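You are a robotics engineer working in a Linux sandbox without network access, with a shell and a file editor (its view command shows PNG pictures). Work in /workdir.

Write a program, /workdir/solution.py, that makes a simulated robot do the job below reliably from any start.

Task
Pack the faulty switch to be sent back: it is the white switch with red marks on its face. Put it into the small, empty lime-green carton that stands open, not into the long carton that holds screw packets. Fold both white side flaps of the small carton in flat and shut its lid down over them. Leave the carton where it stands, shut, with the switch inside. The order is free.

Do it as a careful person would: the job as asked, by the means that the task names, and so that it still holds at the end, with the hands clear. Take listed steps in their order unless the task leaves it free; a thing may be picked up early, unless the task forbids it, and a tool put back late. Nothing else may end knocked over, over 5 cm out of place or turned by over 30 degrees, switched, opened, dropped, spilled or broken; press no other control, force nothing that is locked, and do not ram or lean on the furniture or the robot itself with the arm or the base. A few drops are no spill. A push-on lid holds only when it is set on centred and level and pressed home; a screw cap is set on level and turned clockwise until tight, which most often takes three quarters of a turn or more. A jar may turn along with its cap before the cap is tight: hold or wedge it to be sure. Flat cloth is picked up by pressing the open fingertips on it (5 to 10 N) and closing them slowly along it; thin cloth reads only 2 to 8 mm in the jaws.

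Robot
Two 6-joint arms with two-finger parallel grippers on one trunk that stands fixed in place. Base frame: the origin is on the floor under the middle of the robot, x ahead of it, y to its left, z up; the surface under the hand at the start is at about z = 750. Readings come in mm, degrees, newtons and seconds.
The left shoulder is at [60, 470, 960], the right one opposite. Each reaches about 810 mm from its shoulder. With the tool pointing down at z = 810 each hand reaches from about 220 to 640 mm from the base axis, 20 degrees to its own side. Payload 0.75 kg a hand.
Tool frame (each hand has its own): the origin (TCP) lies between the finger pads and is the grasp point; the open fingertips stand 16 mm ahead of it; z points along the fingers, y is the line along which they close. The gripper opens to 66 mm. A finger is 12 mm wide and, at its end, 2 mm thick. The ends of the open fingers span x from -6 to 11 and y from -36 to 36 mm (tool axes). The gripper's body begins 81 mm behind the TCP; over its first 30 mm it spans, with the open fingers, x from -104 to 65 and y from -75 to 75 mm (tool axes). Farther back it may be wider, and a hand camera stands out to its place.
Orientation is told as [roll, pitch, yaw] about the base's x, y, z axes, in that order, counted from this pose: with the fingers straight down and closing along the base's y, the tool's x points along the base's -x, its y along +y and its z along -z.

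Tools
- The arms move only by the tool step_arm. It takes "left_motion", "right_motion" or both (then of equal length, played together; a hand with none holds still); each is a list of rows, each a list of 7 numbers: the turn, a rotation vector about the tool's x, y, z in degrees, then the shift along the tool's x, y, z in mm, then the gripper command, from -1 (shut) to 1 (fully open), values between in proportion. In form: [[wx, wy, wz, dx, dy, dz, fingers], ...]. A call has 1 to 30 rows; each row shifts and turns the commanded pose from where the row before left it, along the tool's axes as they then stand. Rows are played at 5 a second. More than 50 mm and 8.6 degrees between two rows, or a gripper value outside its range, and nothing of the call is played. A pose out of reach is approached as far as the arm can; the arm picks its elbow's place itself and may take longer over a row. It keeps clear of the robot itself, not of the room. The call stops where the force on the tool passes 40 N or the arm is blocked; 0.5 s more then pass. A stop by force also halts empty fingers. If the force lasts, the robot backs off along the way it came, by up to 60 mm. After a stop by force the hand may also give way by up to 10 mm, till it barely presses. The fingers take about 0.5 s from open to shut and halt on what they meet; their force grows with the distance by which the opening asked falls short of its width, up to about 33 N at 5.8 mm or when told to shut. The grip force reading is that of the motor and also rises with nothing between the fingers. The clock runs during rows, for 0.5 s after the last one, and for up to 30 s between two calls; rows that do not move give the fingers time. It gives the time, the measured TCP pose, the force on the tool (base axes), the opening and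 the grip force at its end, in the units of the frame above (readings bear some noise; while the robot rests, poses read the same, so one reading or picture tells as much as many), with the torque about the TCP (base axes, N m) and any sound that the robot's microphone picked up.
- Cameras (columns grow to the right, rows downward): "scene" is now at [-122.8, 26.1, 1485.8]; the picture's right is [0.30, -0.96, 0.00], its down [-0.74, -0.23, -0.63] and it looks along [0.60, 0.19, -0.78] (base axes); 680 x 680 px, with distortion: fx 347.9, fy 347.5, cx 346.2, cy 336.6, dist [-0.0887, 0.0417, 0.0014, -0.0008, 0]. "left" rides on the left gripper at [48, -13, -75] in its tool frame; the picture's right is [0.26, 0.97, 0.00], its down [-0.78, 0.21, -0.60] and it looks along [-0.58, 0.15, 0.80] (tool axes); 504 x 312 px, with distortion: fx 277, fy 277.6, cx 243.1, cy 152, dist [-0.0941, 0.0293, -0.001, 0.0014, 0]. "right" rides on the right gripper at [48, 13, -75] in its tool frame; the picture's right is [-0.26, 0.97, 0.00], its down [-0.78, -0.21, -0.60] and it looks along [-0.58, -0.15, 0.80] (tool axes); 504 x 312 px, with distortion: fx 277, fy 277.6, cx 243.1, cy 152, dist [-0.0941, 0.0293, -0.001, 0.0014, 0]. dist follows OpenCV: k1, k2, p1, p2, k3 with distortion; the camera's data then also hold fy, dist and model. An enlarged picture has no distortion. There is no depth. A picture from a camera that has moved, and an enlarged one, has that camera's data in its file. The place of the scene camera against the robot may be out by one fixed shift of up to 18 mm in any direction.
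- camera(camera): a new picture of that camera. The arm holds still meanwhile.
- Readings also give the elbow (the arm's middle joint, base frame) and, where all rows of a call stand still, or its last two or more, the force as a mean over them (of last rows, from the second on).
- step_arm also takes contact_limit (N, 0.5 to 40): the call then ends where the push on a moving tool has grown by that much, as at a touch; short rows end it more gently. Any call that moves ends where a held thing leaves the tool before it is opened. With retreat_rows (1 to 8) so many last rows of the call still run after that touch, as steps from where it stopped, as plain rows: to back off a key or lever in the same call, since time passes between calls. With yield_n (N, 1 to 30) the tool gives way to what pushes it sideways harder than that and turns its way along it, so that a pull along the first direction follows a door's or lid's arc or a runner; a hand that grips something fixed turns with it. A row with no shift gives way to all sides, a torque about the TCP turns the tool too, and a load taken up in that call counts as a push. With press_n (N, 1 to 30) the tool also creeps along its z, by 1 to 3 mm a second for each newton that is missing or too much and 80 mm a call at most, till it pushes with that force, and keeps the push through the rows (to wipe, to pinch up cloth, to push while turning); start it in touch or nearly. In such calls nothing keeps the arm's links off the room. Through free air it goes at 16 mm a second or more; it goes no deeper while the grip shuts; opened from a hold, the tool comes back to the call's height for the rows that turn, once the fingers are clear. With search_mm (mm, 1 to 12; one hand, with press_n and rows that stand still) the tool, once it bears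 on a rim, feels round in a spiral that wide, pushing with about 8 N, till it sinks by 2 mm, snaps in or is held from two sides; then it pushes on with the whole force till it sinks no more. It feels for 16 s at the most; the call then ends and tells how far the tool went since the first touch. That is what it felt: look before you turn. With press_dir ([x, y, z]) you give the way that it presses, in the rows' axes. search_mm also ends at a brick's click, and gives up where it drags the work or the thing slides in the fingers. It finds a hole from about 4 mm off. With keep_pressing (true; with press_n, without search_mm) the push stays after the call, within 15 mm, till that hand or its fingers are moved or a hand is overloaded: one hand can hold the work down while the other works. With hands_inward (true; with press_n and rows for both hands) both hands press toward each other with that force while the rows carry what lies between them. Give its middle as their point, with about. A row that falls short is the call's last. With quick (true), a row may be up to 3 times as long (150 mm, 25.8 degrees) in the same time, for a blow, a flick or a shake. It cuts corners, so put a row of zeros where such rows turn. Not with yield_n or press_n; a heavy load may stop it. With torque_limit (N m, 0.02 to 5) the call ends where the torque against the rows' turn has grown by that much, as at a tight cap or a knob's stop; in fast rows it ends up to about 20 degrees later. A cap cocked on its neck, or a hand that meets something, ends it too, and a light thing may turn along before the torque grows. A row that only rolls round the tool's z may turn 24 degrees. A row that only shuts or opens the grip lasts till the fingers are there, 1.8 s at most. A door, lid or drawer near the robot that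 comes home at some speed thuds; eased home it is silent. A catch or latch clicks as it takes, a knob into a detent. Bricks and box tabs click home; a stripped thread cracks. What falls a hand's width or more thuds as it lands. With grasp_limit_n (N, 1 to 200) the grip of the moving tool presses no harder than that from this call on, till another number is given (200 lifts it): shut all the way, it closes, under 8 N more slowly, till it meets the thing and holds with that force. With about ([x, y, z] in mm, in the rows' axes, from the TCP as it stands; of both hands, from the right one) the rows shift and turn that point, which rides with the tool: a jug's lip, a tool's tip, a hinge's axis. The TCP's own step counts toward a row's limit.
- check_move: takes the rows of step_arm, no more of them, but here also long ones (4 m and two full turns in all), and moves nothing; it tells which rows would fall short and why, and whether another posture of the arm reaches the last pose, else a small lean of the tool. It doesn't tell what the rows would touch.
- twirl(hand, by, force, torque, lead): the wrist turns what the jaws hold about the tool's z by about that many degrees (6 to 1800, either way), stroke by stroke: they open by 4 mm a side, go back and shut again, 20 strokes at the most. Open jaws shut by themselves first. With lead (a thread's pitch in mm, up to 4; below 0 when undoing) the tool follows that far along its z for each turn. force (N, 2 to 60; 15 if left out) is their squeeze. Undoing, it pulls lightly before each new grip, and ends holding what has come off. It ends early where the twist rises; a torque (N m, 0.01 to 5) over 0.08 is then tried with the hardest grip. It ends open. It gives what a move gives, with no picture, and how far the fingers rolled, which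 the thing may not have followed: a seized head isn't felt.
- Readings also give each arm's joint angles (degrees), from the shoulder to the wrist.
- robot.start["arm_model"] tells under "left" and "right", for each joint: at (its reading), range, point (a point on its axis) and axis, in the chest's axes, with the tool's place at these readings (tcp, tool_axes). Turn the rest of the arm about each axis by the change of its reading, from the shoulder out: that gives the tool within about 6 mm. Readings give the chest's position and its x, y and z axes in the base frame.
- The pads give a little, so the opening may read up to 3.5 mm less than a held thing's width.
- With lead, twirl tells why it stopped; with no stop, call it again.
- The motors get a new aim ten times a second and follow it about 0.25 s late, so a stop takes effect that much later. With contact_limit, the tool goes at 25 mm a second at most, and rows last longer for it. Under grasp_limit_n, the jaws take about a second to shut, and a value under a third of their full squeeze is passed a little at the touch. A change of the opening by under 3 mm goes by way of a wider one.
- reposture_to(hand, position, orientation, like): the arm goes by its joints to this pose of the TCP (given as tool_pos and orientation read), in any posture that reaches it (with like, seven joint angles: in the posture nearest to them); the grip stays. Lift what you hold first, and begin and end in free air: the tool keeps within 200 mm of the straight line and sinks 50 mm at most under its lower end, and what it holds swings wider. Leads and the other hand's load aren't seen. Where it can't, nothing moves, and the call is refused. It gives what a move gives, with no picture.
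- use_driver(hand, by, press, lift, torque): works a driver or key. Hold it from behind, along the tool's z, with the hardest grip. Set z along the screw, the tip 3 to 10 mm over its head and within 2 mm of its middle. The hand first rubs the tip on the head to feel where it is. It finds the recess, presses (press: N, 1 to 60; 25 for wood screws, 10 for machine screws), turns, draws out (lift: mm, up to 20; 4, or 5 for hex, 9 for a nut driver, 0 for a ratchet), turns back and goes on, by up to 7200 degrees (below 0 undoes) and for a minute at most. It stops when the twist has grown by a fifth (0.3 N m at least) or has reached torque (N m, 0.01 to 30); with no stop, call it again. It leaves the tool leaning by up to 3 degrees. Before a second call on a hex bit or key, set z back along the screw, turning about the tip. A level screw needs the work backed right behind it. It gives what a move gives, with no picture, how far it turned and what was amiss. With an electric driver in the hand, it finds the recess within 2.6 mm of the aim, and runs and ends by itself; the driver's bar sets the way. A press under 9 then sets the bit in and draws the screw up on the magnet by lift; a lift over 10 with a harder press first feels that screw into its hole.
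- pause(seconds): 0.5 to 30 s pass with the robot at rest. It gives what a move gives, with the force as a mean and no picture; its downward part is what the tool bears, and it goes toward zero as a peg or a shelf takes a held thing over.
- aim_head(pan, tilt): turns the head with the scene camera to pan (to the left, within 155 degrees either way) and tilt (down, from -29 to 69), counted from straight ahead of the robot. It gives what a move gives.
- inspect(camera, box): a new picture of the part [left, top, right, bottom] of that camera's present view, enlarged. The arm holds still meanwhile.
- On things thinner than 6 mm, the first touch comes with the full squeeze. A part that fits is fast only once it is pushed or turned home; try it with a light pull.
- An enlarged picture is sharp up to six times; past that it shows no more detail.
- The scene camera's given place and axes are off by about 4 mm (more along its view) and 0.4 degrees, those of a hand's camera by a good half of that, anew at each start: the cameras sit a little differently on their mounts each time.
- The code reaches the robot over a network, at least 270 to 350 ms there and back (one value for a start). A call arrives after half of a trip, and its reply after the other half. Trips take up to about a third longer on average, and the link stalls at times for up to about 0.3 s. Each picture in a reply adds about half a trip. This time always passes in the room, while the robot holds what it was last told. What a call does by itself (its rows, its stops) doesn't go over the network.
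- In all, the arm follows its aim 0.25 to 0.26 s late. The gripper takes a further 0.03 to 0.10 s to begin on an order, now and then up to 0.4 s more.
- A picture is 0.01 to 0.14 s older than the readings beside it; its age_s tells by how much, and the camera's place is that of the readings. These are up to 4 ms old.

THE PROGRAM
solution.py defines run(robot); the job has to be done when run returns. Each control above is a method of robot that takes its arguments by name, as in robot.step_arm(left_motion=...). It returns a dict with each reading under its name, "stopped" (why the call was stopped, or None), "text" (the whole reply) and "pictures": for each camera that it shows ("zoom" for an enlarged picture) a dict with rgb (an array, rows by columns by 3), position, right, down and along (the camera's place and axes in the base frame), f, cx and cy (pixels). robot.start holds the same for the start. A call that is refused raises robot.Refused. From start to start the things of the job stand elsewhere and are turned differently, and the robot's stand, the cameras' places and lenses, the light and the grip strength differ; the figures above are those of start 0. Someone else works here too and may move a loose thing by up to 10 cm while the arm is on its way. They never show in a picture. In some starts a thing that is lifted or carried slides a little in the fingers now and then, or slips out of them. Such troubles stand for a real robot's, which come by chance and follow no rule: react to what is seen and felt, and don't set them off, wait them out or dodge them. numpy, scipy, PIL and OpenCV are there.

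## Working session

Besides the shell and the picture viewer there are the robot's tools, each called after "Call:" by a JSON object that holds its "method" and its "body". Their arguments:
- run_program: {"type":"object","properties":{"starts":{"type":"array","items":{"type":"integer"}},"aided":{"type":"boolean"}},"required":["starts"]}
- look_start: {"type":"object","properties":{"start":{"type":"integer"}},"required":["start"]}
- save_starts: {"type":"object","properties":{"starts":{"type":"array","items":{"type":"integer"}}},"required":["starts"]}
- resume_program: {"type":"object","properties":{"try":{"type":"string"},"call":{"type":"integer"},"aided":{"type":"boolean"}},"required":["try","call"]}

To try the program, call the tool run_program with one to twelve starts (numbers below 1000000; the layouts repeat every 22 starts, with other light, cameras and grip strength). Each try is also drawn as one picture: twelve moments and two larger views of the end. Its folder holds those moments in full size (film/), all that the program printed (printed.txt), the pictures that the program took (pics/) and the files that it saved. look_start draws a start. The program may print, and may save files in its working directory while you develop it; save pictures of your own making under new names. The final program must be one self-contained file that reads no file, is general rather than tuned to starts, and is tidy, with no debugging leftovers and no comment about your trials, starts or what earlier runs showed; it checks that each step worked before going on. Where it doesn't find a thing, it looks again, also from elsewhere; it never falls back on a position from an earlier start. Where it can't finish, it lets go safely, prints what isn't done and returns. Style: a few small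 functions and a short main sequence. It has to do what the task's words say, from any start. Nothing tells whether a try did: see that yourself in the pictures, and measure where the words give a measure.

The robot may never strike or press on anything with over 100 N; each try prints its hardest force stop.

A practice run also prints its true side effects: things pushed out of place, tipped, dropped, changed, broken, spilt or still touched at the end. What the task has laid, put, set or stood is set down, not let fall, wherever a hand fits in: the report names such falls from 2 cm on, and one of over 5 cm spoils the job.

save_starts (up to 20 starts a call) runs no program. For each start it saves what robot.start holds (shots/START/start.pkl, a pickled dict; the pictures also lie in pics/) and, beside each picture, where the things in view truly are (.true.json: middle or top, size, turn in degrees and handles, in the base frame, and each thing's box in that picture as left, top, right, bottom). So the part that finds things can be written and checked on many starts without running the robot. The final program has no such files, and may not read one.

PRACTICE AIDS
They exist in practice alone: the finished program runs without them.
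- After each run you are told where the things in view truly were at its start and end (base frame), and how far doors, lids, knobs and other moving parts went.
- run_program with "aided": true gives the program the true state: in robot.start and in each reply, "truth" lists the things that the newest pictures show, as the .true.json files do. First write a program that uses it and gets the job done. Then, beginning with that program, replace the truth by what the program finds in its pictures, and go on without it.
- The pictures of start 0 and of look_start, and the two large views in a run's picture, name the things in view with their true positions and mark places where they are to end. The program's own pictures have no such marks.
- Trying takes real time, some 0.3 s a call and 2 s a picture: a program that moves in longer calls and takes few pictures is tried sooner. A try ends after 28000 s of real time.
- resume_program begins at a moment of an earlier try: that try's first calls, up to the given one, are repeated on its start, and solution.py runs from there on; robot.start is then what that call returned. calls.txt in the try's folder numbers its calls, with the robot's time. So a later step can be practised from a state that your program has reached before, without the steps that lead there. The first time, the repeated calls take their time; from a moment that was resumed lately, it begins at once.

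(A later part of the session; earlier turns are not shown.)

```bash
cd /workdir && cat build.sh && wc -l src/*.py && cat src/a_base.py src/b_see.py
```

```text
#!/bin/bash
cd /workdir; cat src/[a-e]_*.py src/z_debug.py $@ > solution.py; python3 -m py_compile solution.py
  112 src/a_base.py
  262 src/b_see.py
  205 src/c_arm.py
  133 src/d_plan.py
  130 src/e_job.py
   39 src/z_debug.py
  881 total
"""Put the red-marked switch into the small lime carton, fold its flaps in and shut its lid.

Lengths are in mm and angles in degrees. The carton's own frame stands on the table under its
middle, with x along its length and y towards the hinge of the lid. A hand pose is
[x, y, z, lean_x, lean_y, yaw]: the fingertips' place, how far they point away from straight
down, and the hand's turn about the vertical.
"""
from dataclasses import dataclass, replace
from itertools import product

import cv2
import numpy as np
from scipy.ndimage import map_coordinates
from scipy.optimize import least_squares
from scipy.spatial.transform import Rotation

TABLE = 750.0
UP = np.array([0.0, 0.0, 1.0])
WORK_X, WORK_Y = (170, 600), (-620, 620)


class Trouble(Exception):
    """A step that could not be done."""


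def rotation(vector):
    return Rotation.from_rotvec(vector, degrees=True).as_matrix()


def turn_between(axes, other):
    """Rotation vector, in base axes, that takes axes to other."""
    return Rotation.from_matrix(other @ axes.T).as_rotvec(degrees=True)


def heading(angle):
    return np.array([np.cos(np.radians(angle)), np.sin(np.radians(angle)), 0.0])


def bearing(vector):
    return np.degrees(np.arctan2(vector[1], vector[0]))


def wrap(angle, period=360):
    return (angle + period / 2) % period - period / 2


# ---------------------------------------------------------------- the carton's shape

NOTHING, WHITE, GREEN, PRINTED = range(4)
PANEL_COLOURS = [(WHITE, WHITE), (PRINTED, WHITE), (GREEN, WHITE), (PRINTED, WHITE), (GREEN, WHITE),
                 (WHITE, WHITE), (WHITE, WHITE), (PRINTED, WHITE), (GREEN, WHITE)]
LID = 2


@dataclass(frozen=True)
class Hinge:
    """A folding panel: the side it stands on, its crease's place and its length."""
    name: str
    side: np.ndarray
    offset: float
    height: float
    length: float

    def point(self, angle, radius, clear=0.0):
        """A point of the panel at this opening angle, or one that far clear of its outer face."""
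        cos, sin = heading(angle)[:2]
        return (self.side * (self.offset - radius * cos + clear * sin)
                + UP * (self.height + radius * sin + clear * cos))


HINGES = [Hinge("the first side flap", heading(180), 98.6, 62.3, 71.0),
          Hinge("the second side flap", heading(0), 98.6, 62.3, 71.0),
          Hinge("the lid", heading(90), 62.7, 66.6, 126.0)]


@dataclass(frozen=True)
class Carton:
    origin: np.ndarray
    axes: np.ndarray
    angles: tuple = (130.0, 130.0, 130.0)

    def world(self, points):
        return np.asarray(points) @ self.axes.T + self.origin

    def local(self, points):
        return (np.asarray(points) - self.origin) @ self.axes

    def opened(self, part, angle):
        return replace(self, angles=tuple(angle if i == part else a for i, a in enumerate(self.angles)))

    def panels(self):
        """Corners of floor, walls, flaps, lid and tuck lip, anticlockwise as seen from outside."""
        x, y = heading(0), heading(90)
        foot = np.array([[-100, -62.7, 0], [100, -62.7, 0], [100, 62.7, 0], [-100, 62.7, 0]])
        quads = [foot[::-1] + UP]
        for a, b, height in zip(foot, np.roll(foot, -1, 0), (65, 62.3, 65, 62.3)):
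            quads.append([a, b, b + height * UP, a + height * UP])
        for flap, angle in zip(HINGES[:LID], self.angles):
            root, edge = flap.point(angle, 0), flap.point(angle, flap.length)
            quads.append([root - 60.8 * y, root + 60.8 * y, edge + 57.5 * y, edge - 27.7 * y])
        for half, near, far in ((100.5, (0, 0), (126, 0)), (95.5, (121, 0), (121, -22))):
            a, b = (HINGES[LID].point(self.angles[LID], *p) for p in (near, far))
            quads.append([a + half * x, a - half * x, b - half * x, b + half * x])
        return self.world(quads)

    def surface(self):
        """Points spread over everything but the floor."""
        u, v = (g.reshape(-1, 1) for g in np.meshgrid(np.linspace(0, 1, 17), np.linspace(0, 1, 9)))
        return np.vstack([(a + (b - a) * u) * (1 - v) + (d + (c - d) * u) * v
                          for a, b, c, d in self.panels()[1:]])


# ---------------------------------------------------------------- seeing

class View:
    """An undistorted picture and its camera."""

    def __init__(self, picture):
        self.lens = np.array([[picture["f"], 0, picture["cx"]],
                              [0, picture.get("fy", picture["f"]), picture["cy"]], [0, 0, 1]])
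        rgb = cv2.undistort(np.asarray(picture["rgb"]), self.lens, np.array(picture.get("dist", [0.0] * 5)))
        self.rgb = cv2.GaussianBlur(rgb.astype(np.float32), (0, 0), 0.7)
        self.position = np.array(picture["position"], float)
        self.axes = np.array([picture["right"], picture["down"], picture["along"]], float).T
        self.hidden = np.zeros(rgb.shape[:2], np.uint8)
        self.pale = self.rgb.min(2)
        self.lime = self.rgb[..., 1] - self.rgb[..., [0, 2]].max(2)

    def project(self, points):
        seen = (points - self.position) @ self.axes @ self.lens.T
        return seen[..., :2] / np.maximum(seen[..., 2:], 1.0)

    def rays(self, pixels):
        return np.c_[pixels, np.ones(len(pixels))] @ np.linalg.inv(self.lens).T @ self.axes.T

    def shows(self, pixels):
        return sample(1 - self.hidden, pixels, order=0, mode="constant") > 0

    def colours(self):
        """How much each pixel looks like white card and like lime print, from 0 to 1."""
        top = self.rgb.max(2) + 8
        bright = np.clip((self.pale / np.percentile(self.pale, 99) - 0.3) / 0.25, 0, 1)
        plain = np.clip((self.pale / top - 0.62) / 0.12, 0, 1)
        return np.dstack([bright * plain, np.clip((self.lime / top - 0.1) / 0.12, 0, 1)])

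    def from_above(self, low, high, height, scale=1.0):
        """The level plane at this height as a map, its columns along x and its rows along y."""
        x, y = np.meshgrid(np.arange(low[0], high[0], 1 / scale), np.arange(low[1], high[1], 1 / scale))
        pixels = self.project(np.dstack([x, y, np.full_like(x, height)])).astype(np.float32)
        return cv2.remap(self.rgb, pixels[..., 0], pixels[..., 1], cv2.INTER_LINEAR)


def sample(image, pixels, order=1, mode="nearest"):
    return map_coordinates(image, [pixels[..., 1], pixels[..., 0]], order=order, mode=mode)


def trace(view, panels, pixels):
    """Colour and depth of the carton's nearest panel at these pixels."""
    rays = view.rays(pixels)
    corners = panels - view.position
    rims = np.cross(corners, np.roll(corners, -1, 1))
    colour, depth = np.full(len(rays), NOTHING), np.full(len(rays), np.inf)
    for corner, rim, (outer, inner) in zip(corners[:, 0], rims, PANEL_COLOURS):
        normal = rim.sum(0)
        facing = normal @ corner
        distance = facing / (rays @ normal + 1e-9)
        hit = (rays @ rim.T * facing > 0).all(1) & (distance < depth)
        colour[hit], depth[hit] = outer if facing < 0 else inner, distance[hit]
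    return colour, depth


def match_carton(view, guesses, span, cell):
    """Slide each guess's outline over the picture by up to span pixels; the best come first."""
    colours = view.colours()
    colours[..., 0] -= 0.35
    colours[view.hidden > 0] = 0
    small = cv2.resize(colours, None, fx=1 / cell, fy=1 / cell, interpolation=cv2.INTER_AREA)
    slide, margin = int(span / cell), 80
    small = np.pad(small, ((margin, margin), (margin, margin), (0, 0)))
    found = []
    for guess in guesses:
        panels = guess.panels()
        cells = view.project(panels).reshape(-1, 2) / cell
        left, top = np.maximum(cells.min(0) - 3, slide - margin).astype(int)
        right, bottom = np.minimum(cells.max(0) + 4, np.array(small.shape[1::-1]) - margin - slide).astype(int)
        if right <= left or bottom <= top:
            continue
        grid = np.dstack(np.meshgrid(np.arange(left, right), np.arange(top, bottom)))
        colour = trace(view, panels, (grid.reshape(-1, 2) + 0.5) * cell - 0.5)[0].reshape(grid.shape[:2])
        white, green = colour == WHITE, colour == GREEN
        around = cv2.dilate(white.astype(np.uint8), np.ones((5, 5))) > 0
        pattern = np.dstack([white * 1.0 - (around & ~white), green * 1.5 + (colour == PRINTED) * 0.6 - white])
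        window = small[top + margin - slide:bottom + margin + slide, left + margin - slide:right + margin + slide]
        scores = cv2.matchTemplate(window, pattern.astype(np.float32), cv2.TM_CCORR)
        _, score, _, best = cv2.minMaxLoc(scores / np.sqrt((pattern ** 2).sum()))
        middle = guess.origin + 65 * UP
        ray = view.rays([view.project(middle) + (np.array(best) - slide) * cell])[0]
        origin = view.position + ray * (middle[2] - view.position[2]) / ray[2] - 65 * UP
        found.append((score, replace(guess, origin=origin)))
    return [carton for _, carton in sorted(found, key=lambda item: -item[0])]


def edge_points(panels, spots):
    panel, corner, share = spots
    return panels[panel, corner] * (1 - share[:, None]) + panels[panel, (corner + 1) % 4] * share[:, None]


def find_edges(view, carton, reach):
    """For spots on the carton's visible outlines: the normal, the edge found along it, its strength."""
    panels = carton.panels()
    spots = [g.ravel() for g in np.meshgrid(np.arange(1, len(panels)), np.arange(4), np.linspace(0.06, 0.94, 12))]
    points = edge_points(panels, spots)
    pixels = view.project(points)
    along = view.project(edge_points(panels, spots[:2] + [spots[2] + 0.05])) - pixels
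    length = np.linalg.norm(along, axis=1) + 1e-9
    normal = along[:, ::-1] * [-1, 1] / length[:, None]
    before, after = (trace(view, panels, pixels + step * normal)[0] for step in (-2, 2))
    in_front = trace(view, panels, pixels)[1] > (points - view.position) @ view.axes[:, 2] - 3
    white = (before == WHITE) != (after == WHITE)
    green = (np.minimum(before, after) == NOTHING) & (np.maximum(before, after) == GREEN)
    keep = (white | green) & in_front & view.shows(pixels) & (length > 0.3)
    rising = np.where(np.where(white, after == WHITE, after == GREEN), 1, -1)[keep, None]
    pixels, normal = pixels[keep], normal[keep]
    steps = np.arange(-reach - 1, reach + 1.1, 0.5)
    line = pixels[:, None] + steps[:, None] * normal[:, None]
    profile = rising * np.where(white[keep, None], sample(view.pale, line), sample(view.lime, line))
    contrast = (profile[:, 4:] - profile[:, :-4]) * view.shows(line[:, 2:-2])
    best = (contrast * np.exp(-0.5 * (steps[2:-2] / reach) ** 2)).argmax(1)
    rows = np.arange(len(best))
    return [s[keep] for s in spots], normal, line[rows, best + 2], contrast[rows, best] > 8


def fit_carton(view, guess, reaches, slack):
    """Fit the carton's outlines to the picture; also gives the share of them that are seen in place.

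    slack tells how far height, tilt and hinge angles may differ from the guess.
    """
    height, tilt, angle = slack
    spread = np.array([300, 300, height, tilt, tilt, 100, angle, angle, angle])

    def varied(change):
        return Carton(guess.origin + change[:3], rotation(change[3:6]) @ guess.axes,
                      tuple(guess.angles + change[6:]))

    def misfit(change):
        return ((view.project(edge_points(varied(change).panels(), spots)) - found) * normal).sum(1) * strong

    def cost(change):
        miss = misfit(change)
        return np.r_[miss / (1 + (miss / (0.7 + reach / 5)) ** 2) ** 0.4, change / spread]

    change = np.zeros(9)
    for reach in reaches:
        spots, normal, found, strong = find_edges(view, varied(change), reach)
        if strong.sum() < 25:
            return guess, 0.0
        change = least_squares(cost, change, max_nfev=8).x
    return varied(change), np.mean(strong & (abs(misfit(change)) < 1.3))


SWITCH_HEIGHT = 17.0
MARK = 22.6 + 7.5j
MARKS = np.array([MARK, MARK.conjugate(), -MARK, -MARK.conjugate()])
FACE = np.array([complex(x, y) for x, y in product(np.linspace(-27, 27, 28), np.linspace(-11, 11, 12))])


@dataclass(frozen=True)
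class Switch:
    """The middle of its underside and the direction of its length."""
    foot: np.ndarray
    yaw: float


def at(image, places):
    """Values of a map at places written as complex numbers."""
    return sample(image, np.stack([places.real, places.imag], -1))


def find_marked_plate(view, low, high, sized=False):
    """The white plate with a red cross in each corner, if it lies face up between these corners.

    With sized, its height comes from how large it looks instead of from the table's.
    """
    rgb = view.from_above(low, high, TABLE + SWITCH_HEIGHT) / np.percentile(view.pale, 99.8)
    rgb = cv2.GaussianBlur(rgb, (0, 0), 1.8)
    red, pale = rgb[..., 0] - rgb[..., 1:].max(2), rgb.min(2)
    peaks = (red == cv2.dilate(red, np.ones((9, 9)))) & (red - cv2.blur(red, (15, 15)) > 0.02) & (pale > 0.2)
    spots = np.argwhere(peaks) @ [1j, 1]
    first, second = np.nonzero(np.triu(abs(abs(spots[:, None] - spots) / abs(2 * MARK) - 1) < 0.13))
    if not len(first):
        return None
    middles = np.tile((spots[first] + spots[second]) / 2, 2)
    turns = np.concatenate([(spots[first] - spots[second]) / (2 * mark) for mark in MARKS[:2]])
    faces = middles[:, None] + turns[:, None] * FACE
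    pattern = np.exp(-0.5 * (abs(FACE[:, None] - MARKS) / 3) ** 2).sum(1)
    likeness = standardised(at(red, faces)) @ standardised(pattern)
    likeness[np.percentile(at(pale, faces), 25, axis=1) < 0.3] = 0
    best = likeness.argmax()
    if likeness[best] < 0.78:
        return None
    marks = middles[best] + turns[best] * MARKS
    patch = np.array([complex(*p) for p in product(range(-5, 6), repeat=2) if np.hypot(*p) < 5.5])
    for _ in range(3):
        redness = at(red, marks[:, None] + patch)
        weight = np.maximum(redness - np.median(redness, 1)[:, None], 1e-9)
        marks = marks + weight @ patch / weight.sum(1)
    turn = np.vdot(MARKS, marks) / np.vdot(MARKS, MARKS)
    top = np.array([low[0] + marks.mean().real, low[1] + marks.mean().imag, TABLE + SWITCH_HEIGHT])
    top = view.position + (top - view.position) / abs(turn) if sized else top
    return Switch(top - SWITCH_HEIGHT * UP, np.degrees(np.angle(turn)))


def standardised(values):
    values = values - values.mean(-1, keepdims=True)
    return values / (np.linalg.norm(values, axis=-1, keepdims=True) + 1e-9)


class Head:
    """The scene camera; its height error is taken from the carton, which stands on the table."""

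    def __init__(self, robot):
        self.robot = robot
        self.error = np.zeros(3)
        robot.aim_head(pan=0, tilt=55)
        self.wide = self.look()

    def corrected(self, picture):
        view = View(picture)
        view.position -= self.error
        return view

    def look(self):
        self.wide = self.corrected(self.robot.camera(camera="scene")["pictures"]["scene"])
        return self.wide

    def zoom(self, point, half):
        size = np.array(self.wide.hidden.shape[::-1])
        middle = np.clip(self.wide.project(point), half, size - half)
        box = [int(v) for v in (*(middle - half), *(middle + half))]
        return self.corrected(self.robot.inspect(camera="scene", box=box)["pictures"]["zoom"])

    def search_carton(self, angles):
        """Look for the carton all over the work area."""
        view = self.look()
        guesses = [Carton(np.array([x, y, TABLE]), rotation(yaw * UP), angles)
                   for x, y, yaw in product((280, 420), range(-420, 421, 120), range(0, 360, 10))]
        fits = [fit_carton(view, guess, (6, 4, 2), (12, 0.3, 1))
                for guess in match_carton(view, guesses, 36, 3)[:6]]
        return max(fits, key=lambda fit: fit[1])[0]

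    def find_carton(self, last=None):
        """The carton and its hinges' angles, from a close look where it was or else from a search."""
        for attempt in range(3):
            first = last is None
            guess = last if attempt == 0 and not first else self.search_carton(Carton.angles if first else last.angles)
            view = self.zoom(guess.origin + 80 * UP, 90)
            carton, share = fit_carton(view, guess, (14, 9, 5, 3), (15 if first else 1, 0.3, 5))
            note("scene", carton, share)
            if share > 0.6:
                error = (carton.origin[2] - TABLE) * UP
                self.error += error * first
                return Carton(carton.origin - error, rotation(bearing(carton.axes[:, 0]) * UP), carton.angles)
        raise Trouble("the small carton was not found")

    def find_switch(self, near):
        """Go over the work area in enlarged pictures, beginning near this point."""
        for y in sorted(range(-450, 451, 300), key=lambda y: abs(y - near[1])):
            view = self.zoom(np.array([370, y, TABLE]), 100)
            switch = find_marked_plate(view, (WORK_X[0], y - 200), (WORK_X[1], y + 200))
            if switch:
                return switch
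        return None
```

```bash
cd /workdir && cat src/c_arm.py src/d_plan.py
```

```text
# ---------------------------------------------------------------- moving

DOWN = np.diag([-1.0, 1.0, -1.0])
TIP_AHEAD_OF_TCP, TIP_AHEAD_OF_WRIST = 16.0, 216.0
FULL_OPENING = 66.0
WRIST_REACH = 592.0
SAFE_Z = TABLE + 220
JOINT_LAG = np.array([[-0.3, 0.2], [-1.8, 0.7], [0, 0], [-0.8, 0.4], [-0.2, 0.2], [-0.2, 0.3], [-0.3, 0.3]])


def hand_axes(pose):
    return rotation([pose[4], -pose[3], 0]) @ rotation(pose[5] * UP) @ DOWN


def moved(pose, shift):
    return pose + np.r_[shift, 0, 0, 0]


def drawn_back(pose, rise):
    """The pose after backing off along the fingers until their tips are that much higher."""
    fingers = hand_axes(pose)[:, 2]
    return moved(pose, fingers * rise / fingers[2])


class Arm:
    """One arm, commanded in the frame of the pictures and with its joints' friction made up for."""

    def __init__(self, robot, side):
        self.robot, self.side = robot, side
        self.model = robot.start["arm_model"][side]
        self.chest = np.array(robot.start["chest position"])
        self.shoulder = self.chest + self.model["point"][1]
        self.reading = robot.start
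        self.order = self.read()
        self.opening = self.gap
        self.lag = JOINT_LAG.copy()
        self.shift, self.twist = np.zeros(3), np.eye(3)

    @property
    def gap(self):
        return self.reading[self.side + "_finger_gap"]

    def azimuth(self, point):
        return bearing(point[:3] - self.shoulder)

    def distance(self, point):
        return np.linalg.norm((point[:3] - self.shoulder)[:2])

    def read(self):
        """TCP and tool axes as the motors tell them."""
        turn = Rotation.from_euler("xyz", self.reading[self.side + "_orientation"], degrees=True)
        return np.array(self.reading[self.side + "_tool_pos"], float), turn.as_matrix() @ DOWN

    def twist_at(self, point):
        swing = rotation(self.azimuth(point) * UP)
        return swing @ self.twist @ swing.T

    def as_read(self, pose):
        """What the motors tell when the hand truly has this pose."""
        axes = self.twist_at(pose).T @ hand_axes(pose)
        return pose[:3] - self.shift - TIP_AHEAD_OF_TCP * axes[:, 2], axes

    def pose(self):
        tcp, axes = self.read()
        tip = tcp + TIP_AHEAD_OF_TCP * axes[:, 2] + self.shift
        axes = self.twist_at(tip) @ axes
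        lean = np.degrees(np.arccos(min(-axes[2, 2], 1))) * heading(bearing(axes[:, 2]))
        yaw = bearing(-rotation([-lean[1], lean[0], 0]) @ axes[:, 0])
        return np.r_[tip, lean[:2], self.yaw_near(tip, yaw)]

    def yaw_near(self, point, yaw):
        return self.azimuth(point) + wrap(yaw - self.azimuth(point))

    def reaches(self, pose):
        tcp, axes = self.as_read(pose)
        wrist = tcp - (TIP_AHEAD_OF_WRIST - TIP_AHEAD_OF_TCP) * axes[:, 2]
        return 190 < np.linalg.norm(wrist - self.shoulder) < WRIST_REACH

    def stretched(self, pose):
        """The pose with as much more outward lean as the arm needs to get there."""
        outward = np.r_[0, 0, 0, heading(self.azimuth(pose))[:2], 0]
        return next((pose + lean * outward for lean in range(60) if self.reaches(pose + lean * outward)), pose)

    def jacobian(self, joints):
        """Shift and turn of the tool for a degree of each joint."""
        turn, origin, lines = np.eye(3), self.chest, []
        for axis, point, change in zip(self.model["axis"], self.model["point"], joints - self.model["at"]):
            lines.append((turn @ axis, turn @ point + origin))
            turn = turn @ rotation(np.multiply(axis, change))
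            origin = lines[-1][1] - turn @ point
        tcp = turn @ self.model["tcp"] + origin
        return np.array([np.r_[np.radians(np.cross(axis, tcp - point)), axis] for axis, point in lines]).T

    def joint_change(self, joints, start, end):
        return np.linalg.pinv(self.jacobian(joints)) @ np.r_[end[0] - start[0], turn_between(start[1], end[1])]

    def play(self, poses, touching=False):
        """One call through these poses, each joint led by what it lags in the way that it goes."""
        joints, last = np.array(self.reading[self.side + "_joint angles"]), self.read()
        lead, rows = self.joint_change(joints, last, self.order), []
        for pose in poses:
            aim = self.as_read(pose)
            change = np.clip(self.joint_change(joints, last, aim), -15, 15)
            joints, last = joints + change, aim
            lead = np.clip(lead + 6 * change, *self.lag.T)
            extra = self.jacobian(joints) @ lead
            rows += self.rows_to(aim[0] + extra[:3], rotation(extra[3:]) @ aim[1])
        for first in range(0, len(rows), 30):
            self.reading = self.robot.step_arm(**{self.side + "_motion": rows[first:first + 30]})
            note("play", self, poses[-1])
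            if self.reading["stopped"]:
                self.order = self.read()
                raise Trouble(f"the {self.side} arm was stopped: {self.reading['stopped']}")
        if not touching:
            joints = np.array(self.reading[self.side + "_joint angles"])
            behind = self.joint_change(joints, self.read(), self.order)
            self.lag += 0.6 * (self.lag == lead[:, None]) * (behind - lead)[:, None]
            self.lag = np.clip(self.lag, JOINT_LAG - 1, JOINT_LAG + 1)
            self.lag.sort(1)

    def rows_to(self, tcp, axes):
        start, facing = self.order
        turn = facing.T @ turn_between(facing, axes)
        count = int(max(np.linalg.norm(tcp - start) / 48, np.linalg.norm(turn) / 8.4)) + 1
        self.order = tcp, axes
        fingers = np.clip(2 * self.opening / FULL_OPENING - 1, -1, 1)
        return [np.r_[turn / count, (facing @ rotation(turn * i / count)).T @ (tcp - start) / count, fingers].tolist()
                for i in range(count)]

    def miss(self, pose):
        return np.linalg.norm(self.pose()[:3] - pose[:3])

    def move(self, *waypoints, step=30.0, rows=24, within=None, touching=False):
        """Go through the waypoints, a call every so many rows, and settle within that many mm."""
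        path = [self.pose()]
        for pose in waypoints:
            change = pose - path[-1]
            count = int(max(np.linalg.norm(change[:3]) / step, np.linalg.norm(change[3:]) / 7)) + 1
            path += list(np.linspace(path[-1], pose, count + 1)[1:])
        path = [self.stretched(pose) for pose in path[1:]]
        for first in range(0, len(path), rows):
            part = path[first:first + rows]
            self.play(part, touching)
            if self.miss(part[-1]) > (40 if touching else 20):
                raise Trouble(f"the {self.side} arm was held back")
        for _ in range(3):
            if within and self.miss(path[-1]) > within:
                self.play([path[-1]] * 2)

    def rise(self):
        """Back off along the fingers to a height from which the hand clears everything."""
        pose = self.pose()
        if pose[2] < SAFE_Z - 20:
            self.move(drawn_back(pose, SAFE_Z - pose[2]), step=20)

    def travel(self, pose, within=None):
        """Go to a pose over everything, coming down along the fingers."""
        self.rise()
        self.move(drawn_back(pose, max(SAFE_Z - pose[2], 0)), pose, within=within)

    def park(self):
        self.travel(np.r_[self.shoulder[:2] + [290, 0], SAFE_Z + 90, 0, 0, 0])

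    def grip(self, opening):
        self.opening = opening
        self.reading = self.robot.step_arm(**{self.side + "_motion": self.rows_to(*self.order) * 4})
        note("grip", self, None)

    def look(self):
        """The hand camera's view, with what the fingers cover marked as hidden."""
        view = View(self.robot.camera(camera=self.side)["pictures"][self.side])
        pose = self.pose()
        twist = self.twist_at(pose)
        view.position = pose[:3] + twist @ (view.position + self.shift - pose[:3])
        view.axes = twist @ view.axes
        outline = [(x, self.gap / 2 + y, z) for xs, ys, z in (((-5, 11), (-2, 4), 2), ((-29, 29), (0, 28), -62))
                   for x, y in product(xs, ys)]
        for side in (-1, 1):
            pixels = view.project(pose[:3] + np.multiply(outline, [1, side, 1]) @ hand_axes(pose).T)
            cv2.fillConvexPoly(view.hidden, cv2.convexHull(pixels.astype(np.int32)), 1)
        return view

    def sight(self, carton):
        """Learn from the hand camera's view of the carton how far off the motors' readings are."""
        self.opening = FULL_OPENING
        for back, height, aside in ((150, 260, 0), (190, 300, 12), (190, 300, -12)):
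            azimuth = self.azimuth(carton.origin)
            out = np.clip(self.distance(carton.origin) - back, 200, 510) * heading(azimuth + aside)
            tip = np.r_[self.shoulder[:2] + out[:2], TABLE + height]
            self.travel(np.r_[tip, 0, 0, bearing(carton.origin - tip)])
            view = self.look()
            guesses = [replace(carton, axes=rotation(yaw * UP) @ carton.axes) for yaw in range(-12, 13, 4)]
            fits = [fit_carton(view, guess, (14, 9, 5, 3), (15, 3, 0.5))
                    for guess in match_carton(view, guesses, 60, 4)[:3]]
            seen, share = max(fits, key=lambda fit: fit[1])
            tip = self.pose()[:3]
            shift = self.shift + carton.world(seen.local(tip)) - tip
            note("sight", view, seen, share, shift, turn_between(seen.axes, carton.axes))
            if share > 0.6 and np.linalg.norm(shift) < 45:
                swing = rotation(self.azimuth(tip) * UP)
                self.shift, self.twist = shift, swing.T @ carton.axes @ seen.axes.T @ swing @ self.twist
                return True
        return False


# ---------------------------------------------------------------- choosing poses

GRASP_OPENING, RELEASE_OPENING = 52.0, 40.0
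GRASP_HEIGHT = 5.0


def hand_boxes(opening):
    """Lower and upper corners of boxes round the hand and a held switch, in tool axes from the tips."""
    half = opening / 2
    boxes = np.array([(-30, 30, 14, -13, 5), (-11, 11, half + 11, -26, 0), (-20, 17, half + 19, -46, -26),
                      (-28, 28, half + 27, -91, -46), (-25, 25, 76, -116, -91), (20, 66, 26, -111, -86),
                      (-113, -20, 24, -156, -114), (-37, 37, 33, -245, -114)])
    return boxes[:, [0, 2, 3]] * [1, -1, 1], boxes[:, [1, 2, 4]]


def clearance(arm, pose, opening, surface):
    """How near the hand comes to the carton's surface on its way down to this pose."""
    low, high = hand_boxes(opening)
    nearest = np.inf
    for rise in (0, 25, 50, 80, 110, 140, 170):
        above = arm.stretched(drawn_back(pose, rise))
        points = ((surface - above[:3]) @ hand_axes(above))[:, None]
        nearest = min(nearest, np.linalg.norm(points - np.clip(points, low, high), axis=2).min())
    return nearest


def best_pose(arm, options, opening, carton):
    """Of these (cost, pose) options the cheapest in reach, with a price on coming near the carton."""
    surface, best = carton.surface(), (np.inf, None)
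    for cost, pose in sorted(options, key=lambda option: option[0]):
        if cost >= best[0]:
            break
        if abs(pose[5] - arm.azimuth(pose)) < 155 and arm.reaches(pose):
            room = clearance(arm, pose, opening, surface)
            total = cost + 2 * max(0, 26 - room)
            if room > 8 and total < best[0]:
                best = (total, pose)
    return best


def holding_pose(arm, foot, yaw, along, across):
    """The hand on a switch that stands there, leaning so much along and across its length."""
    lean = along * heading(yaw) + across * heading(yaw + 90)
    pose = np.r_[foot + (SWITCH_HEIGHT - 3) * UP, lean[:2], arm.yaw_near(foot, yaw)]
    return drawn_back(pose, GRASP_HEIGHT + 3 - SWITCH_HEIGHT)


def lean_in_hand(pose):
    return pose[3:5] @ heading(pose[5])[:2], pose[3:5] @ heading(pose[5] + 90)[:2]


def plan_grasp(arm, switch, carton):
    options = []
    for flip, along, across in product((0, 180), range(-35, 36, 5), range(-12, 13, 4)):
        pose = holding_pose(arm, switch.foot, switch.yaw + flip, along, across)
        options.append((0.6 * abs(along) + 1.5 * abs(across) + 0.04 * abs(pose[5] - arm.azimuth(pose)), pose))
    return best_pose(arm, options, GRASP_OPENING, carton)


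def plan_set_down(arm, grasp, spots, carton):
    """A pose that stands the held switch nearly level on one of these (cost, place) spots."""
    along, across = lean_in_hand(grasp)
    options = []
    for (cost, foot), roll, pitch, cant in product(spots, range(-140, 141, 20), range(-20, 21, 5), (-6, 0, 6)):
        foot = foot + (0.4 * abs(pitch) + 0.2 * abs(cant)) * UP
        pose = holding_pose(arm, foot, arm.azimuth(foot) + roll, along + pitch, across + cant)
        options.append((cost + abs(pitch) + abs(cant) + 0.04 * abs(roll), pose))
    return best_pose(arm, options, RELEASE_OPENING, carton)


def spots_in(carton):
    return [(0.05 * abs(x), carton.world([x, y, 2])) for x, y in product(range(-50, 51, 25), (-20, 0, 15))]


def spots_between(arms, view, carton):
    """Bare places on the table that both arms reach, for passing the switch across."""
    spots, surface = [], carton.surface()
    for x, y in product(range(310, 451, 20), range(-160, 161, 20)):
        foot = np.array([x, y, TABLE])
        patch = view.from_above(foot - 50, foot + 50, TABLE, 0.25).reshape(-1, 3)
        far = max(arm.distance(foot) for arm in arms)
        room = np.linalg.norm((surface - foot)[:, :2], axis=1).min()
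        if far < 650 and room > 70 and np.ptp(patch, axis=0).max() < 60:
            spots.append((0.3 * max(0, far - 560) + 0.3 * max(0, 130 - room), foot))
    return sorted(spots, key=lambda spot: spot[0])[:8]


def choose_carrier(arms, switch, carton):
    """The arm that best takes the switch all the way into the carton, or else just picks it up."""
    def cost(arm):
        picking, grasp = plan_grasp(arm, switch, carton)
        if grasp is None:
            return np.inf
        placing = plan_set_down(arm, grasp, spots_in(carton), carton)[0]
        note("carrier", arm.side, picking, placing)
        return picking + min(placing, 200)

    costs = [cost(arm) for arm in arms]
    if min(costs) == np.inf:
        raise Trouble("neither hand can get at the switch")
    return arms[int(np.argmin(costs))]


def fold_path(arm, carton, part):
    """Poses of the shut fingers that sweep a panel from open to flat.

    While the panel leans out, the fingers' flank lifts its edge, sliding up it so that friction
    helps and the light carton stays put; past upright their tips push its face round.
    """
    hinge = HINGES[part]
    outward = carton.axes @ hinge.side
    middle = np.array([0, 0 if part == LID else 5, 0])
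    start = max(carton.angles[part], 100)
    edge = hinge.point(start, hinge.length)
    yaw = arm.yaw_near(carton.world(edge), bearing(outward))
    flat_side_leads = abs(yaw - arm.azimuth(carton.world(edge))) < 125
    yaw = yaw if flat_side_leads else arm.yaw_near(carton.world(edge), yaw + 180)
    lean = -outward[:2] * (8 if flat_side_leads else 20)

    def flank_at(point, depth):
        pose = arm.stretched(np.r_[carton.world(middle + point - depth * UP), lean, yaw])
        return drawn_back(moved(pose, depth * UP), -depth)

    path = [flank_at(edge + 32 * hinge.side, 38)]
    for angle in np.linspace(start, 90, 6):
        depth = np.interp(angle, (90, start), (20, 32))
        path.append(flank_at(hinge.point(angle, hinge.length) + 9 * hinge.side, depth))
    for angle in range(80, 0, -10):
        tip = hinge.point(angle, hinge.length - 20, 8 * angle / 90)
        path.append(np.r_[carton.world(middle + tip), lean * angle / 90, yaw])
    return path + [np.r_[carton.world(middle + hinge.point(0, hinge.length - 20)), 0, 0, yaw]]
```

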